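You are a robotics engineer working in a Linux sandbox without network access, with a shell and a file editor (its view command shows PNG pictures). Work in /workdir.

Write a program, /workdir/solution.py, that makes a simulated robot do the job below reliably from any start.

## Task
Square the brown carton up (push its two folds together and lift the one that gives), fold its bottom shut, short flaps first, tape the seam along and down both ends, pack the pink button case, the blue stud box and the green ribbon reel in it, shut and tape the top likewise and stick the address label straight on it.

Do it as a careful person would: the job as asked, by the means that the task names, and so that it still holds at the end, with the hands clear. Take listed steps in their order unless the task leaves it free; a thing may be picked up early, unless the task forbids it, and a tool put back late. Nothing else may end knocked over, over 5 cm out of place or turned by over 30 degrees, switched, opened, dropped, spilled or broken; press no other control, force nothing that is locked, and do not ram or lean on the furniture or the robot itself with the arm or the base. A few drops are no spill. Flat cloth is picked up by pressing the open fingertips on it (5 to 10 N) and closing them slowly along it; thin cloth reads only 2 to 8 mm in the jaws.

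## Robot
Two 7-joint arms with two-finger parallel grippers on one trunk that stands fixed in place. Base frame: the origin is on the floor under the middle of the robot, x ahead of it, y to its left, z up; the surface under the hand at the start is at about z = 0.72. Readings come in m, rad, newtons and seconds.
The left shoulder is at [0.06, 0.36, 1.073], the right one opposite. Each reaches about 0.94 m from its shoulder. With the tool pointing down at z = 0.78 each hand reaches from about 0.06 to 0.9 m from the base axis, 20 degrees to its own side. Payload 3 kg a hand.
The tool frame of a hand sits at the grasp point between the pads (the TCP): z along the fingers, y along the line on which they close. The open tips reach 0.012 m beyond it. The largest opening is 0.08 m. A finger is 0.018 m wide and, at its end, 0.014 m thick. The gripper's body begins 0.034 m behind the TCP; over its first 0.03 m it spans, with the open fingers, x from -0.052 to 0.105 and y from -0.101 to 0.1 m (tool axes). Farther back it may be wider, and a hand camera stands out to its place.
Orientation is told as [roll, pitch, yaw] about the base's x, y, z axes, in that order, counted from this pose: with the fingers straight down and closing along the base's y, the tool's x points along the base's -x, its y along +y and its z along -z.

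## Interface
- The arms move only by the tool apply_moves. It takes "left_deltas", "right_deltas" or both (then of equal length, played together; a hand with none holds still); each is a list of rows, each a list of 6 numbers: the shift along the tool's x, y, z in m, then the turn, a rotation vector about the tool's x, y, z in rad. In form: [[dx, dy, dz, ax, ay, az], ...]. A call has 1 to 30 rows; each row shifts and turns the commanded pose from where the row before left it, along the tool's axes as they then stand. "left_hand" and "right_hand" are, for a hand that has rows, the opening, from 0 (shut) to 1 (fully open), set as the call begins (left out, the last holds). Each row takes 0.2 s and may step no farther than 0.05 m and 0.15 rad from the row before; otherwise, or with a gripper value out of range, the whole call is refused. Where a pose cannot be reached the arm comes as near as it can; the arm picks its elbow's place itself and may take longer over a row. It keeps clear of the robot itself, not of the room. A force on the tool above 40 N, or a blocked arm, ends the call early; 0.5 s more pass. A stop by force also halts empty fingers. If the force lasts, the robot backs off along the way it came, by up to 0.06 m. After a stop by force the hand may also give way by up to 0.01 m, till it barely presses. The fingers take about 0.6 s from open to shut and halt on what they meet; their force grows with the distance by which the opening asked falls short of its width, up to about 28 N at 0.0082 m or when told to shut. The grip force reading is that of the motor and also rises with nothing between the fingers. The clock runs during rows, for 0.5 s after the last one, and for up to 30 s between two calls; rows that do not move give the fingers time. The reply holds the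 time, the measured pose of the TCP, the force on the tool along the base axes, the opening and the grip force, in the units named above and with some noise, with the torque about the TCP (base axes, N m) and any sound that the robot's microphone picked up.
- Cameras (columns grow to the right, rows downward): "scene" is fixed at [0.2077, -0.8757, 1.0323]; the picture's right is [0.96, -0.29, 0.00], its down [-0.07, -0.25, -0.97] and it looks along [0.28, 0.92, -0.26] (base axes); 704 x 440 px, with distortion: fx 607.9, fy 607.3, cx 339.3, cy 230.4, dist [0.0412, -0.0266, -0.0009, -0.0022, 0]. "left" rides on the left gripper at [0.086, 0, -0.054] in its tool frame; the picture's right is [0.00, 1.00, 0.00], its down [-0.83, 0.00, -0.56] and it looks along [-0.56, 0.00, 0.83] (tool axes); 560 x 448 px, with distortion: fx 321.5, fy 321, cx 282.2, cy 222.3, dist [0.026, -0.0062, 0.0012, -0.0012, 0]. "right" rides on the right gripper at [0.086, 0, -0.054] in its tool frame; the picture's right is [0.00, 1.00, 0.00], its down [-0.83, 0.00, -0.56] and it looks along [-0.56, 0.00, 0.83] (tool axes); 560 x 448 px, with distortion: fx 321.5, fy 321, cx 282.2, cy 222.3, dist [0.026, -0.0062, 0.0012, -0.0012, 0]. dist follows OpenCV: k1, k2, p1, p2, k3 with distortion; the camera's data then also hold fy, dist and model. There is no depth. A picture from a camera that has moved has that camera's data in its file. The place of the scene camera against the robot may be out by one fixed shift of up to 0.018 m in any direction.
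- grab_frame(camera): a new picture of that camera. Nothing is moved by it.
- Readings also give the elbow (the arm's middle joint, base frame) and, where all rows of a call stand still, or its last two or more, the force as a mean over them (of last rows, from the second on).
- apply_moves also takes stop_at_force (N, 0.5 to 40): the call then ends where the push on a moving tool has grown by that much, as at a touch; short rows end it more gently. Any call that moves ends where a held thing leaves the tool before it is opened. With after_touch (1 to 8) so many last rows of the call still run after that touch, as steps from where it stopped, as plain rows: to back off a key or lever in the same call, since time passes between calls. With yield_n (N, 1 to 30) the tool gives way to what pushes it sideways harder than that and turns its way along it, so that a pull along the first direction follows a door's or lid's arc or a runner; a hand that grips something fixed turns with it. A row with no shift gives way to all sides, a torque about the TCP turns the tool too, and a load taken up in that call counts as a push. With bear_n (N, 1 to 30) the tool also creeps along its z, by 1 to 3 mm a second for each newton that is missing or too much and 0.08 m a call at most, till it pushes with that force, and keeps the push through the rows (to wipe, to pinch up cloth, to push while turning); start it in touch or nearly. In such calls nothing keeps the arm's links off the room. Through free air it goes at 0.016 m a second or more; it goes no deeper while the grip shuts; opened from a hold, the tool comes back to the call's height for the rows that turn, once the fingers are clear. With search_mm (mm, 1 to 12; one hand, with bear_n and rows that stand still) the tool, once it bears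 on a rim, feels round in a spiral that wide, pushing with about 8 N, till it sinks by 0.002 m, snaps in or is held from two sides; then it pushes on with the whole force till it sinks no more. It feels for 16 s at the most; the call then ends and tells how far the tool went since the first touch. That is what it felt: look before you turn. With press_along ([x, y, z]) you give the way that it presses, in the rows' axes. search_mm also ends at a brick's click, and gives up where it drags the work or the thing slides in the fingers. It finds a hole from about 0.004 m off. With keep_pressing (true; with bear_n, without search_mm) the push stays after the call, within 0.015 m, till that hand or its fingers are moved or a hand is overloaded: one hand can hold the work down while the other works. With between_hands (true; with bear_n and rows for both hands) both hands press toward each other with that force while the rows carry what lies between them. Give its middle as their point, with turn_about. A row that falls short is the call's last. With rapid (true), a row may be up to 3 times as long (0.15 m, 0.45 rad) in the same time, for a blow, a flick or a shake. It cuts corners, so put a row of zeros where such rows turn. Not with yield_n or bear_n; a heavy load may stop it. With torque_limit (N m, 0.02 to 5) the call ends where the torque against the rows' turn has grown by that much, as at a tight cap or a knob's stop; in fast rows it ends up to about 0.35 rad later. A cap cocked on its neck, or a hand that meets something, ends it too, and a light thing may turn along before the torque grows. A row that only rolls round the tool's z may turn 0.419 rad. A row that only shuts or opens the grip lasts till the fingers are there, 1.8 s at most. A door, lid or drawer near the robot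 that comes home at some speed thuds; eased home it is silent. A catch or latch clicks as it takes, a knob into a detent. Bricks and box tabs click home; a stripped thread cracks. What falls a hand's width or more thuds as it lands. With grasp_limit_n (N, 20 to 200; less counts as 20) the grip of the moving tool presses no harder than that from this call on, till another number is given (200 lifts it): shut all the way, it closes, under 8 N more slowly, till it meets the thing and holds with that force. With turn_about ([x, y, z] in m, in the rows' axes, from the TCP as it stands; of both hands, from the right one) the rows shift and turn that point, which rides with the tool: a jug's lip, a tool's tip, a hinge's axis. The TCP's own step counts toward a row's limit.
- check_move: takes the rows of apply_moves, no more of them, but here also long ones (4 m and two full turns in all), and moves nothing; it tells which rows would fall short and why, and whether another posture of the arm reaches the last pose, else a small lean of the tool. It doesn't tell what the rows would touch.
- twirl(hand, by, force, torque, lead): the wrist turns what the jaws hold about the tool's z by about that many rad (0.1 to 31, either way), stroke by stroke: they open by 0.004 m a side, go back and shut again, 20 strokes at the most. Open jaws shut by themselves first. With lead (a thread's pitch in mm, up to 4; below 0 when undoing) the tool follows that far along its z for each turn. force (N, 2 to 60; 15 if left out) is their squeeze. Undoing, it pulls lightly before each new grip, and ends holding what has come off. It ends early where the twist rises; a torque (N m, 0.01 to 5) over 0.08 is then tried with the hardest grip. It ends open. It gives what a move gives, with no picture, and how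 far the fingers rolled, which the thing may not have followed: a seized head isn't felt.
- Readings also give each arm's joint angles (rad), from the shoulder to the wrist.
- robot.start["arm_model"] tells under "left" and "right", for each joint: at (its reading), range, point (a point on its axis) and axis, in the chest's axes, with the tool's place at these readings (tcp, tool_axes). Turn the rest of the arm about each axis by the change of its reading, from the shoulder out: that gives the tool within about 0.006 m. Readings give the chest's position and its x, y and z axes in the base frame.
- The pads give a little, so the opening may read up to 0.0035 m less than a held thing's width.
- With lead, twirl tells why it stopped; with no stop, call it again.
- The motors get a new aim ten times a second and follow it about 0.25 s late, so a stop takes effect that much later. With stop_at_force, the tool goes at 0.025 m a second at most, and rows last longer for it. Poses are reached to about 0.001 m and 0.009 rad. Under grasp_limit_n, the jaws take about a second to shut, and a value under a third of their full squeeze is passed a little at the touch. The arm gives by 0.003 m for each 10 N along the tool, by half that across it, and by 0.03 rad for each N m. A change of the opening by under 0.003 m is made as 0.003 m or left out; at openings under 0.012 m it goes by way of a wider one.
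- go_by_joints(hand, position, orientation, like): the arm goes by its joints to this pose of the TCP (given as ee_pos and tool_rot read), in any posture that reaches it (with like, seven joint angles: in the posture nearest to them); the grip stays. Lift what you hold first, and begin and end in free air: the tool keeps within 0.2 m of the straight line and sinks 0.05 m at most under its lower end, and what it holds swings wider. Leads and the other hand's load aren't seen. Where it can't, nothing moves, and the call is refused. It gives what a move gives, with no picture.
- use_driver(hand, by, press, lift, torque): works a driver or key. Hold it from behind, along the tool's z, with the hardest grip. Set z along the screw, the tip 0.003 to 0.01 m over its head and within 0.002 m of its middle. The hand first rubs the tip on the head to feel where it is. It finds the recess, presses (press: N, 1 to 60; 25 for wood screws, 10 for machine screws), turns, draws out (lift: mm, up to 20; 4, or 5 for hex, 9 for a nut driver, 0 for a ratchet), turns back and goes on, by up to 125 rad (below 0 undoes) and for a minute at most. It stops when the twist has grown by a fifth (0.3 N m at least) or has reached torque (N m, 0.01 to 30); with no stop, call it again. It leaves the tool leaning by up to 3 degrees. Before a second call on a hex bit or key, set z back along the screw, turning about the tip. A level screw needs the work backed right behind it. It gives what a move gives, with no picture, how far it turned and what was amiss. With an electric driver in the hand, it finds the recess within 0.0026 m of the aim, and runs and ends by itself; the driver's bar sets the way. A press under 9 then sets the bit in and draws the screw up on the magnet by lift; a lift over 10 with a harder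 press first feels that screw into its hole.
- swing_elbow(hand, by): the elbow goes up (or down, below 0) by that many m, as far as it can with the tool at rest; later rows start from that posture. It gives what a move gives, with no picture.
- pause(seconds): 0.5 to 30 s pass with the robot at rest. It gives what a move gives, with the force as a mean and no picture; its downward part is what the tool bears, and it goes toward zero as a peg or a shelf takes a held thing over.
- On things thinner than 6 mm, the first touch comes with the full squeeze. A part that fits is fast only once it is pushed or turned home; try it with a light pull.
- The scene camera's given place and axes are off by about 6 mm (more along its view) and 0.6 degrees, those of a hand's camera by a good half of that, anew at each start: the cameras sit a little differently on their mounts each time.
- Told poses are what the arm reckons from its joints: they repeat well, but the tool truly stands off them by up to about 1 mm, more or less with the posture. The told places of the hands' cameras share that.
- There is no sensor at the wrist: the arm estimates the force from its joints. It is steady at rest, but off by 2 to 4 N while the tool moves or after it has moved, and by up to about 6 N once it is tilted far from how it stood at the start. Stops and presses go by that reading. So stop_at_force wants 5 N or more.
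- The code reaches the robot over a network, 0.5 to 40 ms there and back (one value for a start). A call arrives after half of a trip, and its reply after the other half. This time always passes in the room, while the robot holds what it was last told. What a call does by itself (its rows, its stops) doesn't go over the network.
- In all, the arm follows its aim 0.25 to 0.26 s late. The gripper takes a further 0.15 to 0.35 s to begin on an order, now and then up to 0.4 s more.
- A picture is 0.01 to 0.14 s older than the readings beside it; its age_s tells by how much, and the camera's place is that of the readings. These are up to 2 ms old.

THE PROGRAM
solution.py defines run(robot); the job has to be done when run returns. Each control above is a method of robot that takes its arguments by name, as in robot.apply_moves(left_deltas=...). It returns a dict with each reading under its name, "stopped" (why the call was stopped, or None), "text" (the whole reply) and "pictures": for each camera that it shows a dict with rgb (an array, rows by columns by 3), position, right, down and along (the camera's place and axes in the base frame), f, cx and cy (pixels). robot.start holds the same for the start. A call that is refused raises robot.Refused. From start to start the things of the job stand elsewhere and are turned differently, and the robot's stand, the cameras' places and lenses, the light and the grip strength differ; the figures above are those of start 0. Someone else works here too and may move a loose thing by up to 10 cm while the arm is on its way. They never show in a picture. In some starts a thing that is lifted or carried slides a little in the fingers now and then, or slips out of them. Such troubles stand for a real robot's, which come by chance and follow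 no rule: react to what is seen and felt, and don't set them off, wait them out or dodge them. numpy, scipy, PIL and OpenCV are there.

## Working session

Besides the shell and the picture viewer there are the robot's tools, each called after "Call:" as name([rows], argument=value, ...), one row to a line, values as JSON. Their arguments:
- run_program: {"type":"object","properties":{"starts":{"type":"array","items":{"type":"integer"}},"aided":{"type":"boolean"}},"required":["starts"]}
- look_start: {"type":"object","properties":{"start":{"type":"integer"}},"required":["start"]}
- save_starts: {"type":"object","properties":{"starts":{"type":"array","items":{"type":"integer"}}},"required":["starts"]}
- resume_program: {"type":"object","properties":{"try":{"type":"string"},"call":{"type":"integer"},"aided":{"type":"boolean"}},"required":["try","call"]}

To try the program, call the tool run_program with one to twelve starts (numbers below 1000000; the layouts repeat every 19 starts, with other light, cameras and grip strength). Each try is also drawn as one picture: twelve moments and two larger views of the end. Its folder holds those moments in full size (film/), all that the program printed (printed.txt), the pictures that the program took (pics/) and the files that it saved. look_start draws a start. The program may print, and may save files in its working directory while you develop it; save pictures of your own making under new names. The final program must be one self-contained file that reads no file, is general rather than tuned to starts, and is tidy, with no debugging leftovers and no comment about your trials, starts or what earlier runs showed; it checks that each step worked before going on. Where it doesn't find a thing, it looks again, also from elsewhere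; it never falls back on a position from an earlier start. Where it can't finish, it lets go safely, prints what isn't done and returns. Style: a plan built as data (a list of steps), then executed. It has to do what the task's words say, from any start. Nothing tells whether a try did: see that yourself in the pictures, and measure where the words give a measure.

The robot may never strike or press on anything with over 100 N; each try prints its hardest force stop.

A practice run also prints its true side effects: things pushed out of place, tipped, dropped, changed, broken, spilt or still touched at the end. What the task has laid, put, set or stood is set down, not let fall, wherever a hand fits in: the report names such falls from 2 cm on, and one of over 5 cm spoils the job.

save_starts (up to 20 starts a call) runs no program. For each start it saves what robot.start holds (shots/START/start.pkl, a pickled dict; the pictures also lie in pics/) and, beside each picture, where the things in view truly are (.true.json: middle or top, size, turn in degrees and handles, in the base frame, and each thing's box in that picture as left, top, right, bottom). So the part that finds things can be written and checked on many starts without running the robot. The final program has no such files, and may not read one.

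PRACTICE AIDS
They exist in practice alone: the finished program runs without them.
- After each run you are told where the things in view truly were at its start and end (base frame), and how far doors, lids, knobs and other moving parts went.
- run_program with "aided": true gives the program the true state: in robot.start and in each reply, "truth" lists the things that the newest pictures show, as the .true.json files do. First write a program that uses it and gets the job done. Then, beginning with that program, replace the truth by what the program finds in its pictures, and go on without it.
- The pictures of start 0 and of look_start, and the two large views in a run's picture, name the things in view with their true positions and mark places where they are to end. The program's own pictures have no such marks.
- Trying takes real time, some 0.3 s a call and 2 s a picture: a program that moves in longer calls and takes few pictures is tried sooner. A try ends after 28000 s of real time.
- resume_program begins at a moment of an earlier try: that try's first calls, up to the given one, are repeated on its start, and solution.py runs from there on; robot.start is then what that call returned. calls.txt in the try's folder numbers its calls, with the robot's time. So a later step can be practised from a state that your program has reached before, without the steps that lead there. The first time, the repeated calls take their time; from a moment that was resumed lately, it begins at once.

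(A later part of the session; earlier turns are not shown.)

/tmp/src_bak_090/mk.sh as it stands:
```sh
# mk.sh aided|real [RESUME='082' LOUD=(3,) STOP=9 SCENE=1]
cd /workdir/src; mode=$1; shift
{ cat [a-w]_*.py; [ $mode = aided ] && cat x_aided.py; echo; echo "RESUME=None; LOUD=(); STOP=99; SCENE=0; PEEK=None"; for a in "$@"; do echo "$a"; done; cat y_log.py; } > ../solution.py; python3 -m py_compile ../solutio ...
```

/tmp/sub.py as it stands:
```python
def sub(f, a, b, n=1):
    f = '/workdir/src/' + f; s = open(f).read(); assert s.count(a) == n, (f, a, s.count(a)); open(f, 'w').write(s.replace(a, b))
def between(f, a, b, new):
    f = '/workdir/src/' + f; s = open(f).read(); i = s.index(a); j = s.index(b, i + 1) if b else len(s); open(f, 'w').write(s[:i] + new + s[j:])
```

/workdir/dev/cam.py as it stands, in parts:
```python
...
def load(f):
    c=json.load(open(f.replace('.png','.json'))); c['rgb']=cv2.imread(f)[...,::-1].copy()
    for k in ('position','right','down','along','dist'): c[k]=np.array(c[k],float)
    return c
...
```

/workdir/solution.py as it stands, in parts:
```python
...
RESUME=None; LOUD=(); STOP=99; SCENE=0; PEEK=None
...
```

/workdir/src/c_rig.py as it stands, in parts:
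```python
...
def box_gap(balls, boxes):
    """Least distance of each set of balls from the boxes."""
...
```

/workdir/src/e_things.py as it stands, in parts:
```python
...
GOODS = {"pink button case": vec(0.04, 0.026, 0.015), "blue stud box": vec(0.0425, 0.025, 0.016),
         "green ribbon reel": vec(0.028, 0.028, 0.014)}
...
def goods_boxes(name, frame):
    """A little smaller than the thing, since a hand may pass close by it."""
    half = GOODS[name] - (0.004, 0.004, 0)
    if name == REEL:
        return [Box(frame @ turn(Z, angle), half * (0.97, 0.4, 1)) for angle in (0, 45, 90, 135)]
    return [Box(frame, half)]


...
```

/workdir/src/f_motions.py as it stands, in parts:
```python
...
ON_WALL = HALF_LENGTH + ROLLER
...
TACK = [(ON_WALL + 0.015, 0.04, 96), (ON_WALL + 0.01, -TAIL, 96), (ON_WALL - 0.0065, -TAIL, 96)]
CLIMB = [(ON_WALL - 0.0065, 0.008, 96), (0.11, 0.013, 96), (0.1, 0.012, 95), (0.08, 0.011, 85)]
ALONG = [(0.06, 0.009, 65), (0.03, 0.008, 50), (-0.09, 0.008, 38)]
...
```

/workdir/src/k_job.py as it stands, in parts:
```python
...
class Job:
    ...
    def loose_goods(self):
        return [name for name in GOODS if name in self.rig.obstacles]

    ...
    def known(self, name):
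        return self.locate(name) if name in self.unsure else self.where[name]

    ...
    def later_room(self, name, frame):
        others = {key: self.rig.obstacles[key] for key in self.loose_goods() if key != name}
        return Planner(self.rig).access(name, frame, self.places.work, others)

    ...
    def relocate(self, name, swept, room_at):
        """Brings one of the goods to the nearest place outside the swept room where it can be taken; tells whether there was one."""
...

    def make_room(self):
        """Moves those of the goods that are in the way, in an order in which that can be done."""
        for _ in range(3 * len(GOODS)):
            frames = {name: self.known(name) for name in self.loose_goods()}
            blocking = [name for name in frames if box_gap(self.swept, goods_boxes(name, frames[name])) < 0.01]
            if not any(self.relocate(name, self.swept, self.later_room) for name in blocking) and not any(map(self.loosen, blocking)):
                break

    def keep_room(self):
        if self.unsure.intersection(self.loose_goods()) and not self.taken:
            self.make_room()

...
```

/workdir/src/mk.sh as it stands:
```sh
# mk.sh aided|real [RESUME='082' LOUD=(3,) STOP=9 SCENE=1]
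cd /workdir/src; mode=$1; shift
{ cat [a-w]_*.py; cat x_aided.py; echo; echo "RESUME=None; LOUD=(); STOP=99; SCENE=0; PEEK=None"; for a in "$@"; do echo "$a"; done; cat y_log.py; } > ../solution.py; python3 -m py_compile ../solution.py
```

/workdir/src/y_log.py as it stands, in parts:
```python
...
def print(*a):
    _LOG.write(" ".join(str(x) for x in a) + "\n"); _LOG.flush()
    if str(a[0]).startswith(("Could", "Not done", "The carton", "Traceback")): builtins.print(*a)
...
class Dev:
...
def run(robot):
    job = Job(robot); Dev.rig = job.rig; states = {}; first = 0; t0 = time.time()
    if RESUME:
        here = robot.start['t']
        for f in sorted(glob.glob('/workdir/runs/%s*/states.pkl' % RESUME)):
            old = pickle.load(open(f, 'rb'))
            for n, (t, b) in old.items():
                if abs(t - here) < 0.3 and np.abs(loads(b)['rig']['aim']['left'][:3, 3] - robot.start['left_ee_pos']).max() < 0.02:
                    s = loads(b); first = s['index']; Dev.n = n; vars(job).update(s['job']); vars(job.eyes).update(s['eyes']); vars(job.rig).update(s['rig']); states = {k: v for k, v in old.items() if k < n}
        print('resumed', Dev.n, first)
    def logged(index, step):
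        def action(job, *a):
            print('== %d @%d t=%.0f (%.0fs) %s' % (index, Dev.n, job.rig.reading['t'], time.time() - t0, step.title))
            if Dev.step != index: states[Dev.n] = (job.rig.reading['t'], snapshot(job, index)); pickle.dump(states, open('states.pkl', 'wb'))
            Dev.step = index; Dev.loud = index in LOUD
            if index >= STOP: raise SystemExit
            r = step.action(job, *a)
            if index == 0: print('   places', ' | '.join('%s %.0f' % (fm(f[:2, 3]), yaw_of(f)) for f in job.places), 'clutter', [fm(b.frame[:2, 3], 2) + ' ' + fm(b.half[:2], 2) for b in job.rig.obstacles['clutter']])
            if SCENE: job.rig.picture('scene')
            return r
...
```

```bash
cd /workdir/src; cat > /tmp/e.py <<'E'
exec(open('/tmp/sub.py').read())
between('k_job.py','    def make_room(self','    def keep_room','''    def make_room(self):
        """Moves those of the goods that are in the way or will be hard to get at, in an order in which that can be done."""
        for _ in range(3 * len(GOODS)):
            frames = {name: self.known(name) for name in self.loose_goods()}
            awkward = [name for name, frame in frames.items()
                       if box_gap(self.swept, goods_boxes(name, frame)) < 0.01 or self.later_room(name, frame) < 0.008]
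            if not any(self.relocate(name, self.swept, self.later_room) for name in awkward) and not any(map(self.loosen, awkward)):
                break

''')
sub('k_job.py','''        others = {key: self.rig.obstacles[key] for key in self.loose_goods() if key != name}
''','''        """The room for taking one of the goods when its turn has come."""
        others = {key: self.rig.obstacles[key] for key in self.loose_goods()[self.loose_goods().index(name) + 1:]}
''')
E
python3 /tmp/e.py
OMP_NUM_THREADS=1 timeout 570 python3 /tmp/t.py 0 > /tmp/o1 2>&1 & OMP_NUM_THREADS=1 timeout 570 python3 /tmp/t.py 1 > /tmp/o2 2>&1; wait; cat /tmp/o1 /tmp/o2
```

```text
0 0s 9s |   gree -0.14 0.17->-0.15 -0.10 slide 7; gap 18 25 23; 28; 25; 8
2 0s 13s |   blue -0.27 0.29->-0.27 0.32 slide 10; gree -0.15 0.14->0.01 0.36 left 9; gap 12 18 228; 28; 12; 11
4 0s 3s |   blue -0.31 0.30->-0.36 0.30 slide 22; gap 12 19 30; 14; 25; 13
6 0s 10s |   blue -0.33 0.27->-0.27 0.33 slide 20; gree -0.14 0.17->-0.32 0.26 left 7; gap 41 19 21; 13; 12; 19
8 0s 11s |   pink -0.44 0.26->-0.46 0.28 left 18; blue -0.31 0.25->-0.34 0.28 left 20; gree -0.16 0.01->-0.16 0.10 left 29; gap 19 24 22; 16; 25; 13
10 0s 7s |   blue -0.27 0.32->-0.27 0.33 slide 21; gree -0.19 0.12->-0.15 0.12 right 26; gap 12 21 46; 48; 42; 21
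12 0s 3s |   pink -0.42 0.30->-0.44 0.29 left 23; gap 19 15 30; 55; 25; 12
14 0s 10s |   blue -0.27 0.27->-0.29 0.34 slide 13; gree -0.15 0.07->-0.15 -0.08 right 24; gap 12 20 21; 31; 21; 11
16 0s 2s |   gap 13 12 49; 25; 25; 10
18 0s 10s |   pink -0.38 0.24->-0.40 0.27 left 20; blue -0.30 0.30->-0.31 0.28 slide 15; gree -0.20 0.14->-0.17 0.17 left 21; gap 19 18 52; 29; 25; 14
1 0s 8s |   blue -0.31 0.27->-0.29 0.28 slide 23; gree -0.18 0.06->-0.14 0.09 left 27; gap 12 18 61; 26; 25; 16
3 0s 7s |   gree -0.14 0.15->-0.19 0.22 left 19; gap 11 21 32; 16; 23; 20
5 0s 14s |   blue -0.26 0.29->-0.25 0.29 slide 35; gree -0.19 0.14->-0.17 -0.08 right 26; gap 10 30 25; 15; 12; 10
7 0s 8s |   blue -0.33 0.27->-0.29 0.33 slide 42; gree -0.15 0.17->-0.14 0.08 slide 15; gap 12 19 36; 54; 32; 13
9 0s 3s |   pink -0.39 0.29->-0.43 0.35 left 21; gap 18 11 14; 32; 10; 55
11 0s 14s |   pink -0.36 0.23->-0.16 -0.16 right 7; blue -0.37 0.30->-0.45 0.30 left 19; gap 19 22 32; 17; 57; 11
13 0s 10s |   pink -0.43 0.25->-0.44 0.36 left 41; blue -0.33 0.29->-0.32 0.31 slide 20; gree -0.16 0.14->-0.16 0.17 left 26; gap 23 19 40; 37; 27; 16
15 0s 14s |   pink -0.42 0.29->-0.27 -0.33 right 15; gree -0.17 0.10->-0.17 0.15 left 26; gap 23 13 20; 12; 25; 11
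17 0s 11s |   pink -0.44 0.32->-0.45 0.35 left 18; blue -0.32 0.27->-0.34 0.34 left 22; gree -0.17 0.08->-0.16 -0.01 left 35; gap 18 18 40; 19; 25; 10
```

```bash
cd /workdir/src; cat > /tmp/e.py <<'E'
exec(open('/tmp/sub.py').read())
sub('f_motions.py','CLIMB = [(ON_WALL - 0.0065, 0.008, 96), (0.11, 0.013, 96), (0.1, 0.012, 95), (0.08, 0.011, 85)]',
 'CLIMB = [(ON_WALL - 0.008, 0, 96), (0.111, 0.006, 96), (0.106, 0.009, 96), (0.098, 0.009, 95), (0.08, 0.009, 85)]')
sub('y_log.py',"        print('resumed', Dev.n, first)\n","""        print('resumed', Dev.n, first)
        if job.gun_rest is None: job.gun_rest = job.where['tape gun']; job.eyes.errors = pickle.load(open('/tmp/off/cal_%s.pkl' % RESUME, 'rb'))
""")
E
python3 /tmp/e.py; grep "==" /workdir/runs/087_start16/log.txt | head -12; bash mk.sh real "RESUME='087_start16'" "LOUD=(8,)" STOP=11
```

```text
== 0 @0 t=0 (0s) look the table over
== 1 @25 t=29 (32s) move the goods out of the way
== 2 @25 t=29 (33s) slide the flat carton to where there is room
== 3 @49 t=66 (71s) square the carton up
== 4 @79 t=127 (142s) stand it bottom up
== 5 @103 t=172 (194s) fold the short bottom flaps in
== 6 @117 t=200 (233s) fold the long bottom flaps down
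== 7 @138 t=242 (281s) take the tape gun
== 8 @151 t=262 (304s) tape the bottom
== 9 @187 t=352 (485s) put the tape gun back
== 10 @202 t=378 (529s) set the carton straight
== 11 @238 t=413 (586s) lay it on its side
```

```bash
cd /workdir; ls; ls src; wc -l src/*.py; ls runs | tail -10; tail -5 solution.py
```

```text
__pycache__
dev
pics
runs
shots
solution.py
src
start0
a_math.py
b_arm.py
c_rig.py
d_see.py
e_things.py
f_motions.py
g_layout.py
h_eyes.py
k_job.py
lg.sh
mk.sh
off.py
old
truth19.pkl
x_aided.py
y_log.py
   109 src/a_math.py
   169 src/b_arm.py
   342 src/c_rig.py
   235 src/d_see.py
   141 src/e_things.py
   346 src/f_motions.py
   144 src/g_layout.py
   189 src/h_eyes.py
   430 src/k_job.py
   137 src/off.py
    45 src/x_aided.py
   133 src/y_log.py
  2420 total
087_start14
087_start16
087_start18
087_start4
088_start16
089_start12
090_start19
090_start21
090_start30
090_start34
    except SystemExit: pass
    except Exception: print(traceback.format_exc())
    finally:
        print('== end @%d t=%.0f (%.0fs) cpu %.0f' % (Dev.n, job.rig.reading['t'], time.time() - t0, time.process_time()), {k: round(v) for k, v in Dev.spent.items()})
        open('data.pkl', 'wb').write(dumps(dict(reps=Dev.reps, looks=Dev.looks, truths=Dev.truths)))
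```

```bash
cd /workdir/src; cat k_job.py
```

```text
# ---------------------------------------------------------------- the steps of the job

Sight = namedtuple("Sight", "obstacle boxes middle distance views")
Taken = namedtuple("Taken", "name tool gap")
WIDTHS = {"tape gun": HANDLE_WIDTH, "label": 0.0, **{name: 2 * half[1] for name, half in GOODS.items()}}
BOTH_SIDES = [{"left": (tilt, -left), "right": (tilt, right)}
              for tilt, left, right in ((28, 70, 70), (28, 50, 90), (28, 90, 50), (35, 60, 60), (35, 100, 100), (20, 90, 90))]
BOTH_ENDS = [{"left": (tilt, -left), "right": (tilt, right)} for tilt in (48, 40) for left, right in ((90, 70), (70, 50), (100, 90))]


def from_above(*hands):
    return [{hand: (tilt, -SIDE[hand] * heading)} for tilt in (12, 25) for heading in (0, 45, 90, -45, 135) for hand in hands]


SIGHTS = {
    "flat carton": Sight("carton", flat_boxes, lambda frame: carry(frame, (0, -0.07, 0)), 0.38, BOTH_SIDES),
    "squared carton": Sight("carton", tube_boxes, lambda frame: carry(frame, (0, 0, 0.09)), 0.36, BOTH_SIDES),
    "lying carton": Sight("carton", lambda frame: tube_boxes(frame, 0.085), lambda frame: carry(frame, (0, 0, 0.09)), 0.36, BOTH_SIDES),
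    "carton": Sight("carton", standing_boxes, lambda carton: carry(carton.frame, (0, 0, carton.rim)), 0.33, BOTH_SIDES),
    "tape gun": Sight("gun", gun_boxes, lambda frame: carry(frame, (-0.12, 0.04, 0)), 0.33, from_above("right")),
    "label": Sight("feeder", feeder_boxes, lambda frame: frame[:3, 3], 0.24, from_above("left")),
    **{name: Sight(name, functools.partial(goods_boxes, name), lambda frame: frame[:3, 3], 0.27, from_above(*HANDS)) for name in GOODS}}


def frame_of(state):
    return state.frame if isinstance(state, Standing) else state


def same_place(name, first, second):
    return second is not None and apart(frame_of(first), frame_of(second), 0 if name == REEL else 0.04) < 0.008


class Job:
    """What is known of the things, and the steps. A step looks first, checks its outcome and may be done again after trouble."""

    def __init__(self, robot):
        self.rig = Rig(robot)
        self.eyes = Eyes(self.rig)
        self.where, self.unsure, self.taken, self.packed = {}, set(), {}, {}
        self.views, self.attempt = [], 0
        self.places = self.swept = self.gun_rest = self.label_spin = self.label_place = None

    # knowing where things are

    def note(self, name, state):
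        self.where[name] = state
        self.rig.obstacles[SIGHTS[name].obstacle] = SIGHTS[name].boxes(state)

    def loose_goods(self):
        return [name for name in GOODS if name in self.rig.obstacles]

    def watch(self):
        """Notices those of the goods that the last views show to be gone from their places."""
        for name in self.loose_goods():
            if is_gone(name, self.views, self.where[name], self.rig.boxes((name, "table"))):
                self.unsure.add(name)

    def identify(self, guesses):
        """Looks which of the guesses, {name: state}, holds; from other sides and all over the table if none is made out."""
        name, guess = next(iter(guesses.items()))
        sight, self.views, state = SIGHTS[name], [], None
        self.note(name, guess)
        for attempt, factor in enumerate((1, 1.3, 1.15)):
            self.views += self.eyes.look(sight.middle(guess), sight.distance * factor, sight.views[attempt:])
            (_, state), name = max(((recognise(each, self.views, guesses[each]), each) for each in guesses), key=lambda pair: pair[0][0])
            if state is not None:
                break
        if state is None and name in SIGNS:
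            state = discover(name, self.eyes.sweep(6), self.eyes.table)
        require(state is not None, f"the {name} is not to be seen")
        self.note(name, state)
        self.watch()
        self.unsure.discard(name)
        return name

    def locate(self, name, expected=None):
        self.identify({name: self.where[name] if expected is None else expected})
        return self.where[name]

    def known(self, name):
        return self.locate(name) if name in self.unsure else self.where[name]

    # going to things, taking them and letting go

    def approach(self, name, motions):
        """Plays the first leg of a motion toward a thing and looks from there; if it is not as thought, begins anew."""
        trusted = False
        for _ in range(4):
            state = self.known(name)
            motion = self.rig.prepare(motions(state))
            self.rig.play(motion.legs[:1])
            if trusted or same_place(name, state, recognise(name, [*map(self.eyes.view, paths_of(motion.legs))], state)[1]):
                return motion._replace(legs=motion.legs[1:])
            self.rig.play([Leg(motion.legs[0].poses[::-1])])
            trusted = same_place(name, state, self.locate(name))
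        raise Trouble(f"the {name} doesn't stay in its place")

    def handle(self, name, legs):
        """Plays legs in which a thing may be taken or let go, and checks that it is between the fingers meanwhile."""
        rig = self.rig
        for leg in legs:
            hand = next(iter(leg.poses[-1]))
            opening = rig.gap(hand)
            rig.play([leg])
            if leg.gap:
                self.released(hand)
            elif name in WIDTHS and (leg.gap == 0 or hand in self.taken):
                require(abs(rig.gap(hand) - WIDTHS[name]) < 0.004, f"the {name} is not between the fingers")
                self.taken.setdefault(hand, Taken(name, rig.aim[hand], opening))

    def act(self, name, motions):
        motion = self.approach(name, motions)
        self.handle(name, motion.legs)
        return motion

    def lift(self, name, motions, balls):
        """Takes a thing off the table, by a motion whose note names the hand and the grip."""
        hand, grip = self.act(name, motions).note
        self.rig.load[hand] = held(balls, grip)
        del self.rig.obstacles[SIGHTS[name].obstacle]
        return hand, grip

    def set_down(self, name, motions):
        motion = self.rig.prepare(motions)
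        self.handle(name, motion.legs)
        return motion.note

    def released(self, hand):
        self.taken.pop(hand, None)
        self.rig.load[hand] = NOTHING

    def recover(self):
        """After trouble: the hands leave the work, what they hold is put back, and no place is trusted any more."""
        rig = self.rig
        self.unsure = set(self.where)
        for hand, (name, _, _) in list(self.taken.items()):
            self.note(name, self.where[name])
            if rig.gap(hand) < WIDTHS[name] / 2:
                self.released(hand)
        rig.back_off(holding=self.taken)
        for hand, (name, tool, gap) in list(self.taken.items()):
            rig.perform(put_back_motions(hand, tool, gap, SIGHTS[name].obstacle))
            self.released(hand)

    # making room

    def survey(self):
        for name, state in self.eyes.survey(30 * self.attempt).items():
            self.note(name, state)
        self.gun_rest = self.where["tape gun"]
        self.places, self.swept = Planner(self.rig).places(*(self.where[name] for name in ("flat carton", "tape gun", "label")))

    def grip_room(self, name, frame):
        return self.rig.choose(pick_motions(name, frame), enough=0.012)[0]

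    def later_room(self, name, frame):
        """The room for taking one of the goods when its turn has come."""
        others = {key: self.rig.obstacles[key] for key in self.loose_goods()[self.loose_goods().index(name) + 1:]}
        return Planner(self.rig).access(name, frame, self.places.work, others)

    def shifts(self, name, start, end, carried):
        """The ways to bring one of the goods to another place: carried just over what lies between, or slid."""
        way = surface_points(sweep_boxes(lambda frame: goods_boxes(name, frame), start, end, 15), 0.01)
        around = self.rig.boxes((name, "table"))
        needed = min(0.012, box_gap(surface_points(goods_boxes(name, start), 0.01), around) - 0.002)
        free = [lift for lift in (0, 0.025, 0.05, 0.1)[:None if carried else 1] if box_gap(way + (0, 0, lift, 0), around) > needed]
        if free and carried:
            yield from transfer_motions(name, start, end, max(free[0], 0.025))
        if 0 in free:
            yield from slide_motions(name, start, end)

    def relocate(self, name, swept, room_at):
        """Brings one of the goods to the nearest place outside the swept room where it can be taken; tells whether there was one."""
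        start, carried = self.where[name], self.grip_room(name, self.where[name]) > 0.006
        crowd = [box for key in (*self.loose_goods(), "carton") if key != name for box in self.rig.obstacles[key]]
        spots = (spot for spot in Planner(self.rig).free_spots(name, start, swept, crowd) if any(self.shifts(name, start, spot, carried)))
        for spot in itertools.islice(spots, 60):
            if room_at(name, spot) > 0.011 and self.rig.choose(self.shifts(name, start, spot, carried), enough=0.012)[0] > 0.006:
                self.act(name, lambda frame: self.shifts(name, frame, spot, carried))
                self.locate(name, spot)
                return True
        return False

    def loosen(self, name):
        """Slides one of the goods out from where a hand has no room to take it; tells whether it did."""
        return self.grip_room(name, self.known(name)) < 0.007 and self.relocate(name, np.zeros((1, 4)), self.grip_room)

    def make_room(self):
        """Moves those of the goods that are in the way or will be hard to get at, in an order in which that can be done."""
        for _ in range(3 * len(GOODS)):
            frames = {name: self.known(name) for name in self.loose_goods()}
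            awkward = [name for name, frame in frames.items()
                       if box_gap(self.swept, goods_boxes(name, frame)) < 0.01 or self.later_room(name, frame) < 0.008]
            if not any(self.relocate(name, self.swept, self.later_room) for name in awkward) and not any(map(self.loosen, awkward)):
                break

    def keep_room(self):
        if self.unsure.intersection(self.loose_goods()) and not self.taken:
            self.make_room()

    # the carton

    def reshape(self, before, after, expected, action):
        """Brings the carton from one form into the next, unless an earlier attempt has done so after all."""
        guesses = {before: self.where[before], after: expected}
        if not self.attempt or self.identify(guesses) == before:
            action()
            require(self.identify({after: expected, before: self.where[before]}) == after, "the carton is as it was")

    def drag(self):
        for _ in range(3):
            if apart(self.locate("flat carton"), self.places.flat) < 0.008:
                return
            self.act("flat carton", lambda frame: drag_motions(frame, self.places.flat))
            self.note("flat carton", self.places.flat)

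    def open_up(self):
        rig = self.rig
        if self.attempt:
            self.drag()
        legs = self.approach("flat carton", square_motions).legs
        flat, over = self.where["flat carton"], len(legs) - 1 - len(OVER_THE_TOP)
        rig.play(legs[:3])
        require((rig.force("left") - rig.force("right")) @ flat[:3, 1] > 5, "the fold has slipped from the fingers")
        rig.play(legs[3:over])
        relief = 0.0
        for angle, leg in zip(OVER_THE_TOP, legs[over:]):
            outward = flat[:3, :3] @ vec(0, -cos(angle), sin(angle))
            relief += np.clip(0.7 * (rig.give("right") @ outward - 0.0045), -0.002, 0.005)
            rig.play([leg._replace(poses=[{"right": shift(*relief * outward) @ leg.poses[0]["right"]}])])
        rig.wait(6)
        rig.play(legs[-1:])

    def square(self):
        self.reshape("flat carton", "squared carton", self.where["flat carton"] @ SQUARED, self.open_up)

    def stand(self):
        self.reshape("squared carton", "carton", Standing(self.places.work, BOTTOM_UP, 0, 0),
                     lambda: self.act("squared carton", lambda frame: stand_motions(frame, self.places.work)))

    def push_to(self, goal):
        self.act("carton", lambda carton: push_motions(carton, goal))
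        require(apart(self.locate("carton", self.where["carton"]._replace(frame=goal)).frame, goal) < 0.025, "the carton didn't go along")

    def fold(self, motions, **flaps):
        """Folds flaps at the work place, to which the carton is first brought back if it has strayed."""
        if apart(self.known("carton").frame, self.places.work) > 0.04:
            self.push_to(self.places.work)
        self.act("carton", motions)
        return self.locate("carton", self.where["carton"]._replace(**flaps))

    def tuck(self):
        require(np.min(self.fold(tuck_motions, short=90).short) > 60, "a short flap stands up")

    def close(self):
        require(np.min(self.fold(close_motions, long=50).long) > 35, "a long flap stands up")

    def spread(self):
        require(np.max(self.fold(spread_motions, long=SPREAD).long) < -35, "a long flap stands in the way")

    def turn_straight(self):
        self.push_to(turned(self.known("carton").frame, self.places.flip))

    def lay(self):
        self.reshape("carton", "lying carton", self.places.flip,
                     lambda: self.act("carton", lambda carton: lay_motions(carton.frame, self.places.flip)))

    def set_upright(self):
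        self.reshape("lying carton", "carton", Standing(self.places.work, UPRIGHT, 0, 0),
                     lambda: self.act("lying carton", lambda frame: raise_motions(frame, self.places.work)))

    # the tape

    def take_gun(self):
        self.known("carton")
        self.locate("tape gun")
        self.lift("tape gun", lambda frame: gun_motions(frame, 0), GUN_BALLS)

    def gun_grip(self, carton):
        """Brings the gun to where the tape begins and sees how it then sits in the hand."""
        rig, sideways = self.rig, turn(X, 90)
        rig.perform(gun_look_motions(carton))
        view, tool = self.eyes.view("left"), rig.measured("right")
        frame = recognise("held gun", [view], tool @ np.linalg.inv(GUN_GRIP) @ sideways, radius=0.03)[1]
        require(frame is not None, "the tape gun doesn't sit right in the hand")
        return sideways @ np.linalg.inv(frame) @ tool

    def tape(self):
        rig = self.rig
        carton = self.where["carton"]._replace(short=90, long=90)
        grip = self.gun_grip(carton)
        rig.perform(tape_start_motions(carton, grip))
        self.note("carton", carton)
        rig.park("left")
        rig.play([Leg(roller_poses(carton, grip, ALONG), 0.004)])
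        legs = rig.prepare(tape_end_motions(carton, grip), keep=("right",)).legs
        first, last = len(legs) - 3 - len(CUT), len(legs) - 3
        rig.play(legs[:first])
        rig.sounds.clear()
        for leg in legs[first:last]:
            if "snap" not in rig.sounds:
                rig.play([leg])
        rig.play(legs[last:])
        require("snap" in rig.sounds, "the tape is not cut")

    def return_gun(self):
        if not self.taken:
            if apart(self.locate("tape gun"), self.gun_rest) < 0.025:
                return
            self.take_gun()
        self.set_down("tape gun", gun_motions(self.gun_rest, 0.05))
        require(apart(self.locate("tape gun", self.gun_rest), self.gun_rest) < 0.03, "the tape gun doesn't lie in its place")

    def check_tape(self):
        carton = self.locate("carton")
        shares = tape_shares(self.eyes.look(lid(carton)[:3, 3], 0.36, BOTH_ENDS), carton)
        require(min(shares) > 0.6, "the tape doesn't run along the seam and down both ends")

    # the goods and the label

    def seen_packed(self, name):
        carton = self.locate("carton")
        along = place_inside(name, self.views, carton)
        if along is not None:
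            self.packed[name] = 1 if along > 0 else -1
            self.rig.obstacles.pop(name, None)
        return along is not None

    def pack(self, name):
        if self.attempt and self.seen_packed(name):
            return
        carton = self.known("carton")
        self.loosen(name)
        hand, grip = self.lift(name, lambda frame: pick_motions(name, frame), goods_balls(name))
        ends = [end for end in (1, -1) if name == REEL or end not in self.packed.values()]
        self.set_down(name, pack_motions(name, carton, ends, hand, grip))
        require(self.seen_packed(name), f"the {name} is not in the carton")

    def peel(self):
        self.known("carton")
        self.locate("label")
        self.label_spin = self.act("label", peel_motions).note
        self.rig.load["left"] = LABEL_BALLS
        points = carry(self.where["label"], grid(0.005, (-0.02, 0.05), (-0.03, 0.03)))
        require(tint_shares([self.eyes.view("left")], paper, points).filled(0).mean() < 0.4, "the label is still on the feeder")

    def stick(self):
        self.label_place = self.set_down("label", stick_motions(self.where["carton"], self.label_spin))

    def find_label(self):
        self.locate("carton")
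        label = recognise("stuck label", self.views, self.label_place, radius=0.06)[1]
        require(label is not None, "the label doesn't lie on the lid")
        return label

    def press(self):
        self.rig.perform(press_motions(self.find_label()))
        askew = (yaw_of(self.find_label()) - yaw_of(self.where["carton"].frame) + 45) % 90 - 45
        require(abs(askew) < 8, f"the label is {abs(askew):.0f} degrees askew")

    def clear_hands(self):
        self.rig.park(*HANDS)


# ---------------------------------------------------------------- the plan and its execution

Step = namedtuple("Step", "title action arguments back", defaults=((), 0))
ATTEMPTS = 4


def sealing(side):
    return [Step(f"fold the short {side} flaps in", Job.tuck),
            Step(f"fold the long {side} flaps down", Job.close),
            Step("take the tape gun", Job.take_gun),
            Step(f"tape the {side}", Job.tape, back=1),
            Step("put the tape gun back", Job.return_gun),
            Step(f"check the {side} tape", Job.check_tape, back=3)]


PLAN = [
    Step("look the table over", Job.survey),
    Step("move the goods out of the way", Job.make_room),
    Step("slide the flat carton to where there is room", Job.drag),
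    Step("square the carton up", Job.square),
    Step("stand it bottom up", Job.stand),
    *sealing("bottom"),
    Step("set the carton straight", Job.turn_straight),
    Step("lay it on its side", Job.lay),
    Step("stand it upright", Job.set_upright),
    Step("spread the long top flaps", Job.spread),
    *(Step(f"pack the {name}", Job.pack, (name,)) for name in GOODS),
    *sealing("top"),
    Step("peel the label off", Job.peel),
    Step("lay the label on the carton", Job.stick, back=1),
    Step("press the label down", Job.press),
    Step("take the hands away", Job.clear_hands)]


def tried(title, action, *arguments):
    try:
        action(*arguments)
    except Trouble as trouble:
        print(f"Could not {title}: {trouble}")
        return False
    return True


def execute(job, plan):
    """Does the steps in their order. After trouble it takes up again as many steps back as the failed one says."""
    index, failures = 0, [0] * len(plan)
    while index < len(plan) and failures[index] < ATTEMPTS:
        step, job.attempt = plan[index], failures[index]
        if tried(step.title, step.action, job, *step.arguments):
            index += 1
            tried("keep the goods out of the way", job.keep_room) or tried("let go", job.recover)
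        else:
            failures[index] += 1
            tried("let go", job.recover)
            index -= step.back if failures[index] < ATTEMPTS else 0
    if index < len(plan):
        tried("take the hands away", job.clear_hands)
        print("Not done:", "; ".join(step.title for step in plan[index:-1]))
    else:
        print("The carton is packed, taped and labelled.")


def run(robot):
    execute(Job(robot), PLAN)
```

Call:
resume_program(try="087_start16", call=138, aided=true)

```text
start 16: the program ran to its end; ended at 400 s after 82 calls; force stops 0; side effects: none; picture: runs/091_start16/film.png
truly, at the start (base frame, m): brown carton middle [0.397, -0.105, 0.722], turned -84.0 degrees; pink button case middle [0.308, 0.106, 0.735], turned -179.0 degrees; brown carton inside top [0.356, -0.11, 0.793], turned -84.0 degrees; blue stud box middle [0.413, 0.121, 0.736], turned 164.0 degrees; green ribbon reel middle [0.577, 0.012, 0.734], turned -59.0 degrees; address label middle [0.585, 0.147, 0.795], turned -80.0 degrees; leaflet middle [0.743, -0.16, 0.853], turned -90.0 degrees; label feeder middle [0.611, 0.152, 0.757], turned -80.0 degrees; brown carton back top flap middle [0.496, -0.235, 0.731], turned to 0.0 degrees (shut 90.0, open 0.0); red tape gun middle [0.463, -0.451, 0.749], turned 2.0 degrees; brown carton back wall middle [0.413, -0.244, 0.731], turned to 178.0 degrees (shut 90.0, open 0.0); brown carton front top flap middle [0.481, -0.096, 0.722], turned to 0.0 degrees (shut 90.0, open 0.0); brown carton left top flap middle [0.473, -0.062, 0.728], turned to 0.0 degrees (shut 90.0, open 0.0); red thread cone middle [0.582, -0.568, 0.774], turned -90.0 degrees; brown carton back bottom flap middle [0.33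, -0.254, 0.731], turned to 0.0 degrees (shut 90.0, open 0.0); brown carton left wall middle [0.394, -0.07, 0.728], turned to 2.0 degrees (shut 90.0, open 0.0)
truly, at the end (base frame, m): brown carton middle [0.329, -0.135, 0.839], turned -106.0 degrees; pink button case middle [0.308, 0.106, 0.735], turned -179.0 degrees; brown carton inside top [0.398, -0.154, 0.881], turned -106.0 degrees; blue stud box middle [0.413, 0.121, 0.736], turned 164.0 degrees; green ribbon reel middle [0.577, 0.012, 0.734], turned -59.0 degrees; address label middle [0.585, 0.147, 0.795], turned -80.0 degrees; brown carton right bottom flap middle [0.38, -0.225, 0.879], turned to 97.2 degrees (shut 90.0, open 0.0); brown carton left bottom flap middle [0.416, -0.087, 0.879], turned to 96.9 degrees (shut 90.0, open 0.0); brown carton front bottom flap middle [0.364, -0.144, 0.887], turned to 90.6 degrees (shut 90.0, open 0.0); brown carton right wall middle [0.369, -0.259, 0.839], turned to 88.2 degrees (shut 90.0, open 0.0); brown carton left wall middle [0.427, -0.053, 0.839], turned to 88.2 degrees (shut 90.0, open 0.0); brown carton back bottom flap middle [0.432, -0.168, 0.887], turned to 90.6 degrees (shut 90.0, open 0.0); brown carton back wall middle [0.467, -0.177, 0.839], turned to 91.8 degrees (shut 90.0, open 0.0); brown carton right top flap middle [0.369, -0.259, 0.759], turned to 0.0 degrees (shut 90.0, open 0.0); brown carton left top flap middle [0.427, -0.053, 0.759], turned to 0.0 degrees (shut 90.0, open 0.0); brown carton front top flap middle [0.33, -0.135, 0.755], turned to 1.3 degrees (shut 90.0, open 0.0)
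truly, parts that move: brown carton back top flap turns from 90 (shut) to 0 (open) degrees: 0 at the start, -0.1 to 2.4 on the way, 1.7 at the end; brown carton back wall turns from 90 (shut) to 0 (open) degrees: 178 at the start, 45.2 to 178 on the way, 91.8 at the end; brown carton front top flap turns from 90 (shut) to 0 (open) degrees: 0 at the start, 0 to 3.9 on the way, 1.3 at the end; brown carton left top flap turns from 90 (shut) to 0 (open) degrees: 0 at the start, 0 to 0 on the way, 0 at the end; brown carton back bottom flap turns from 90 (shut) to 0 (open) degrees: 0 at the start, 0 to 90.6 on the way, 90.6 at the end; brown carton left wall turns from 90 (shut) to 0 (open) degrees: 2 at the start, 2 to 134.8 on the way, 88.2 at the end; brown carton left bottom flap turns from 90 (shut) to 0 (open) degrees: 0 at the start, 0 to 161.1 on the way, 96.9 at the end; brown carton front bottom flap turns from 90 (shut) to 0 (open) degrees: 0 at the start, 0 to 90.7 on the way, 90.6 at the end
```

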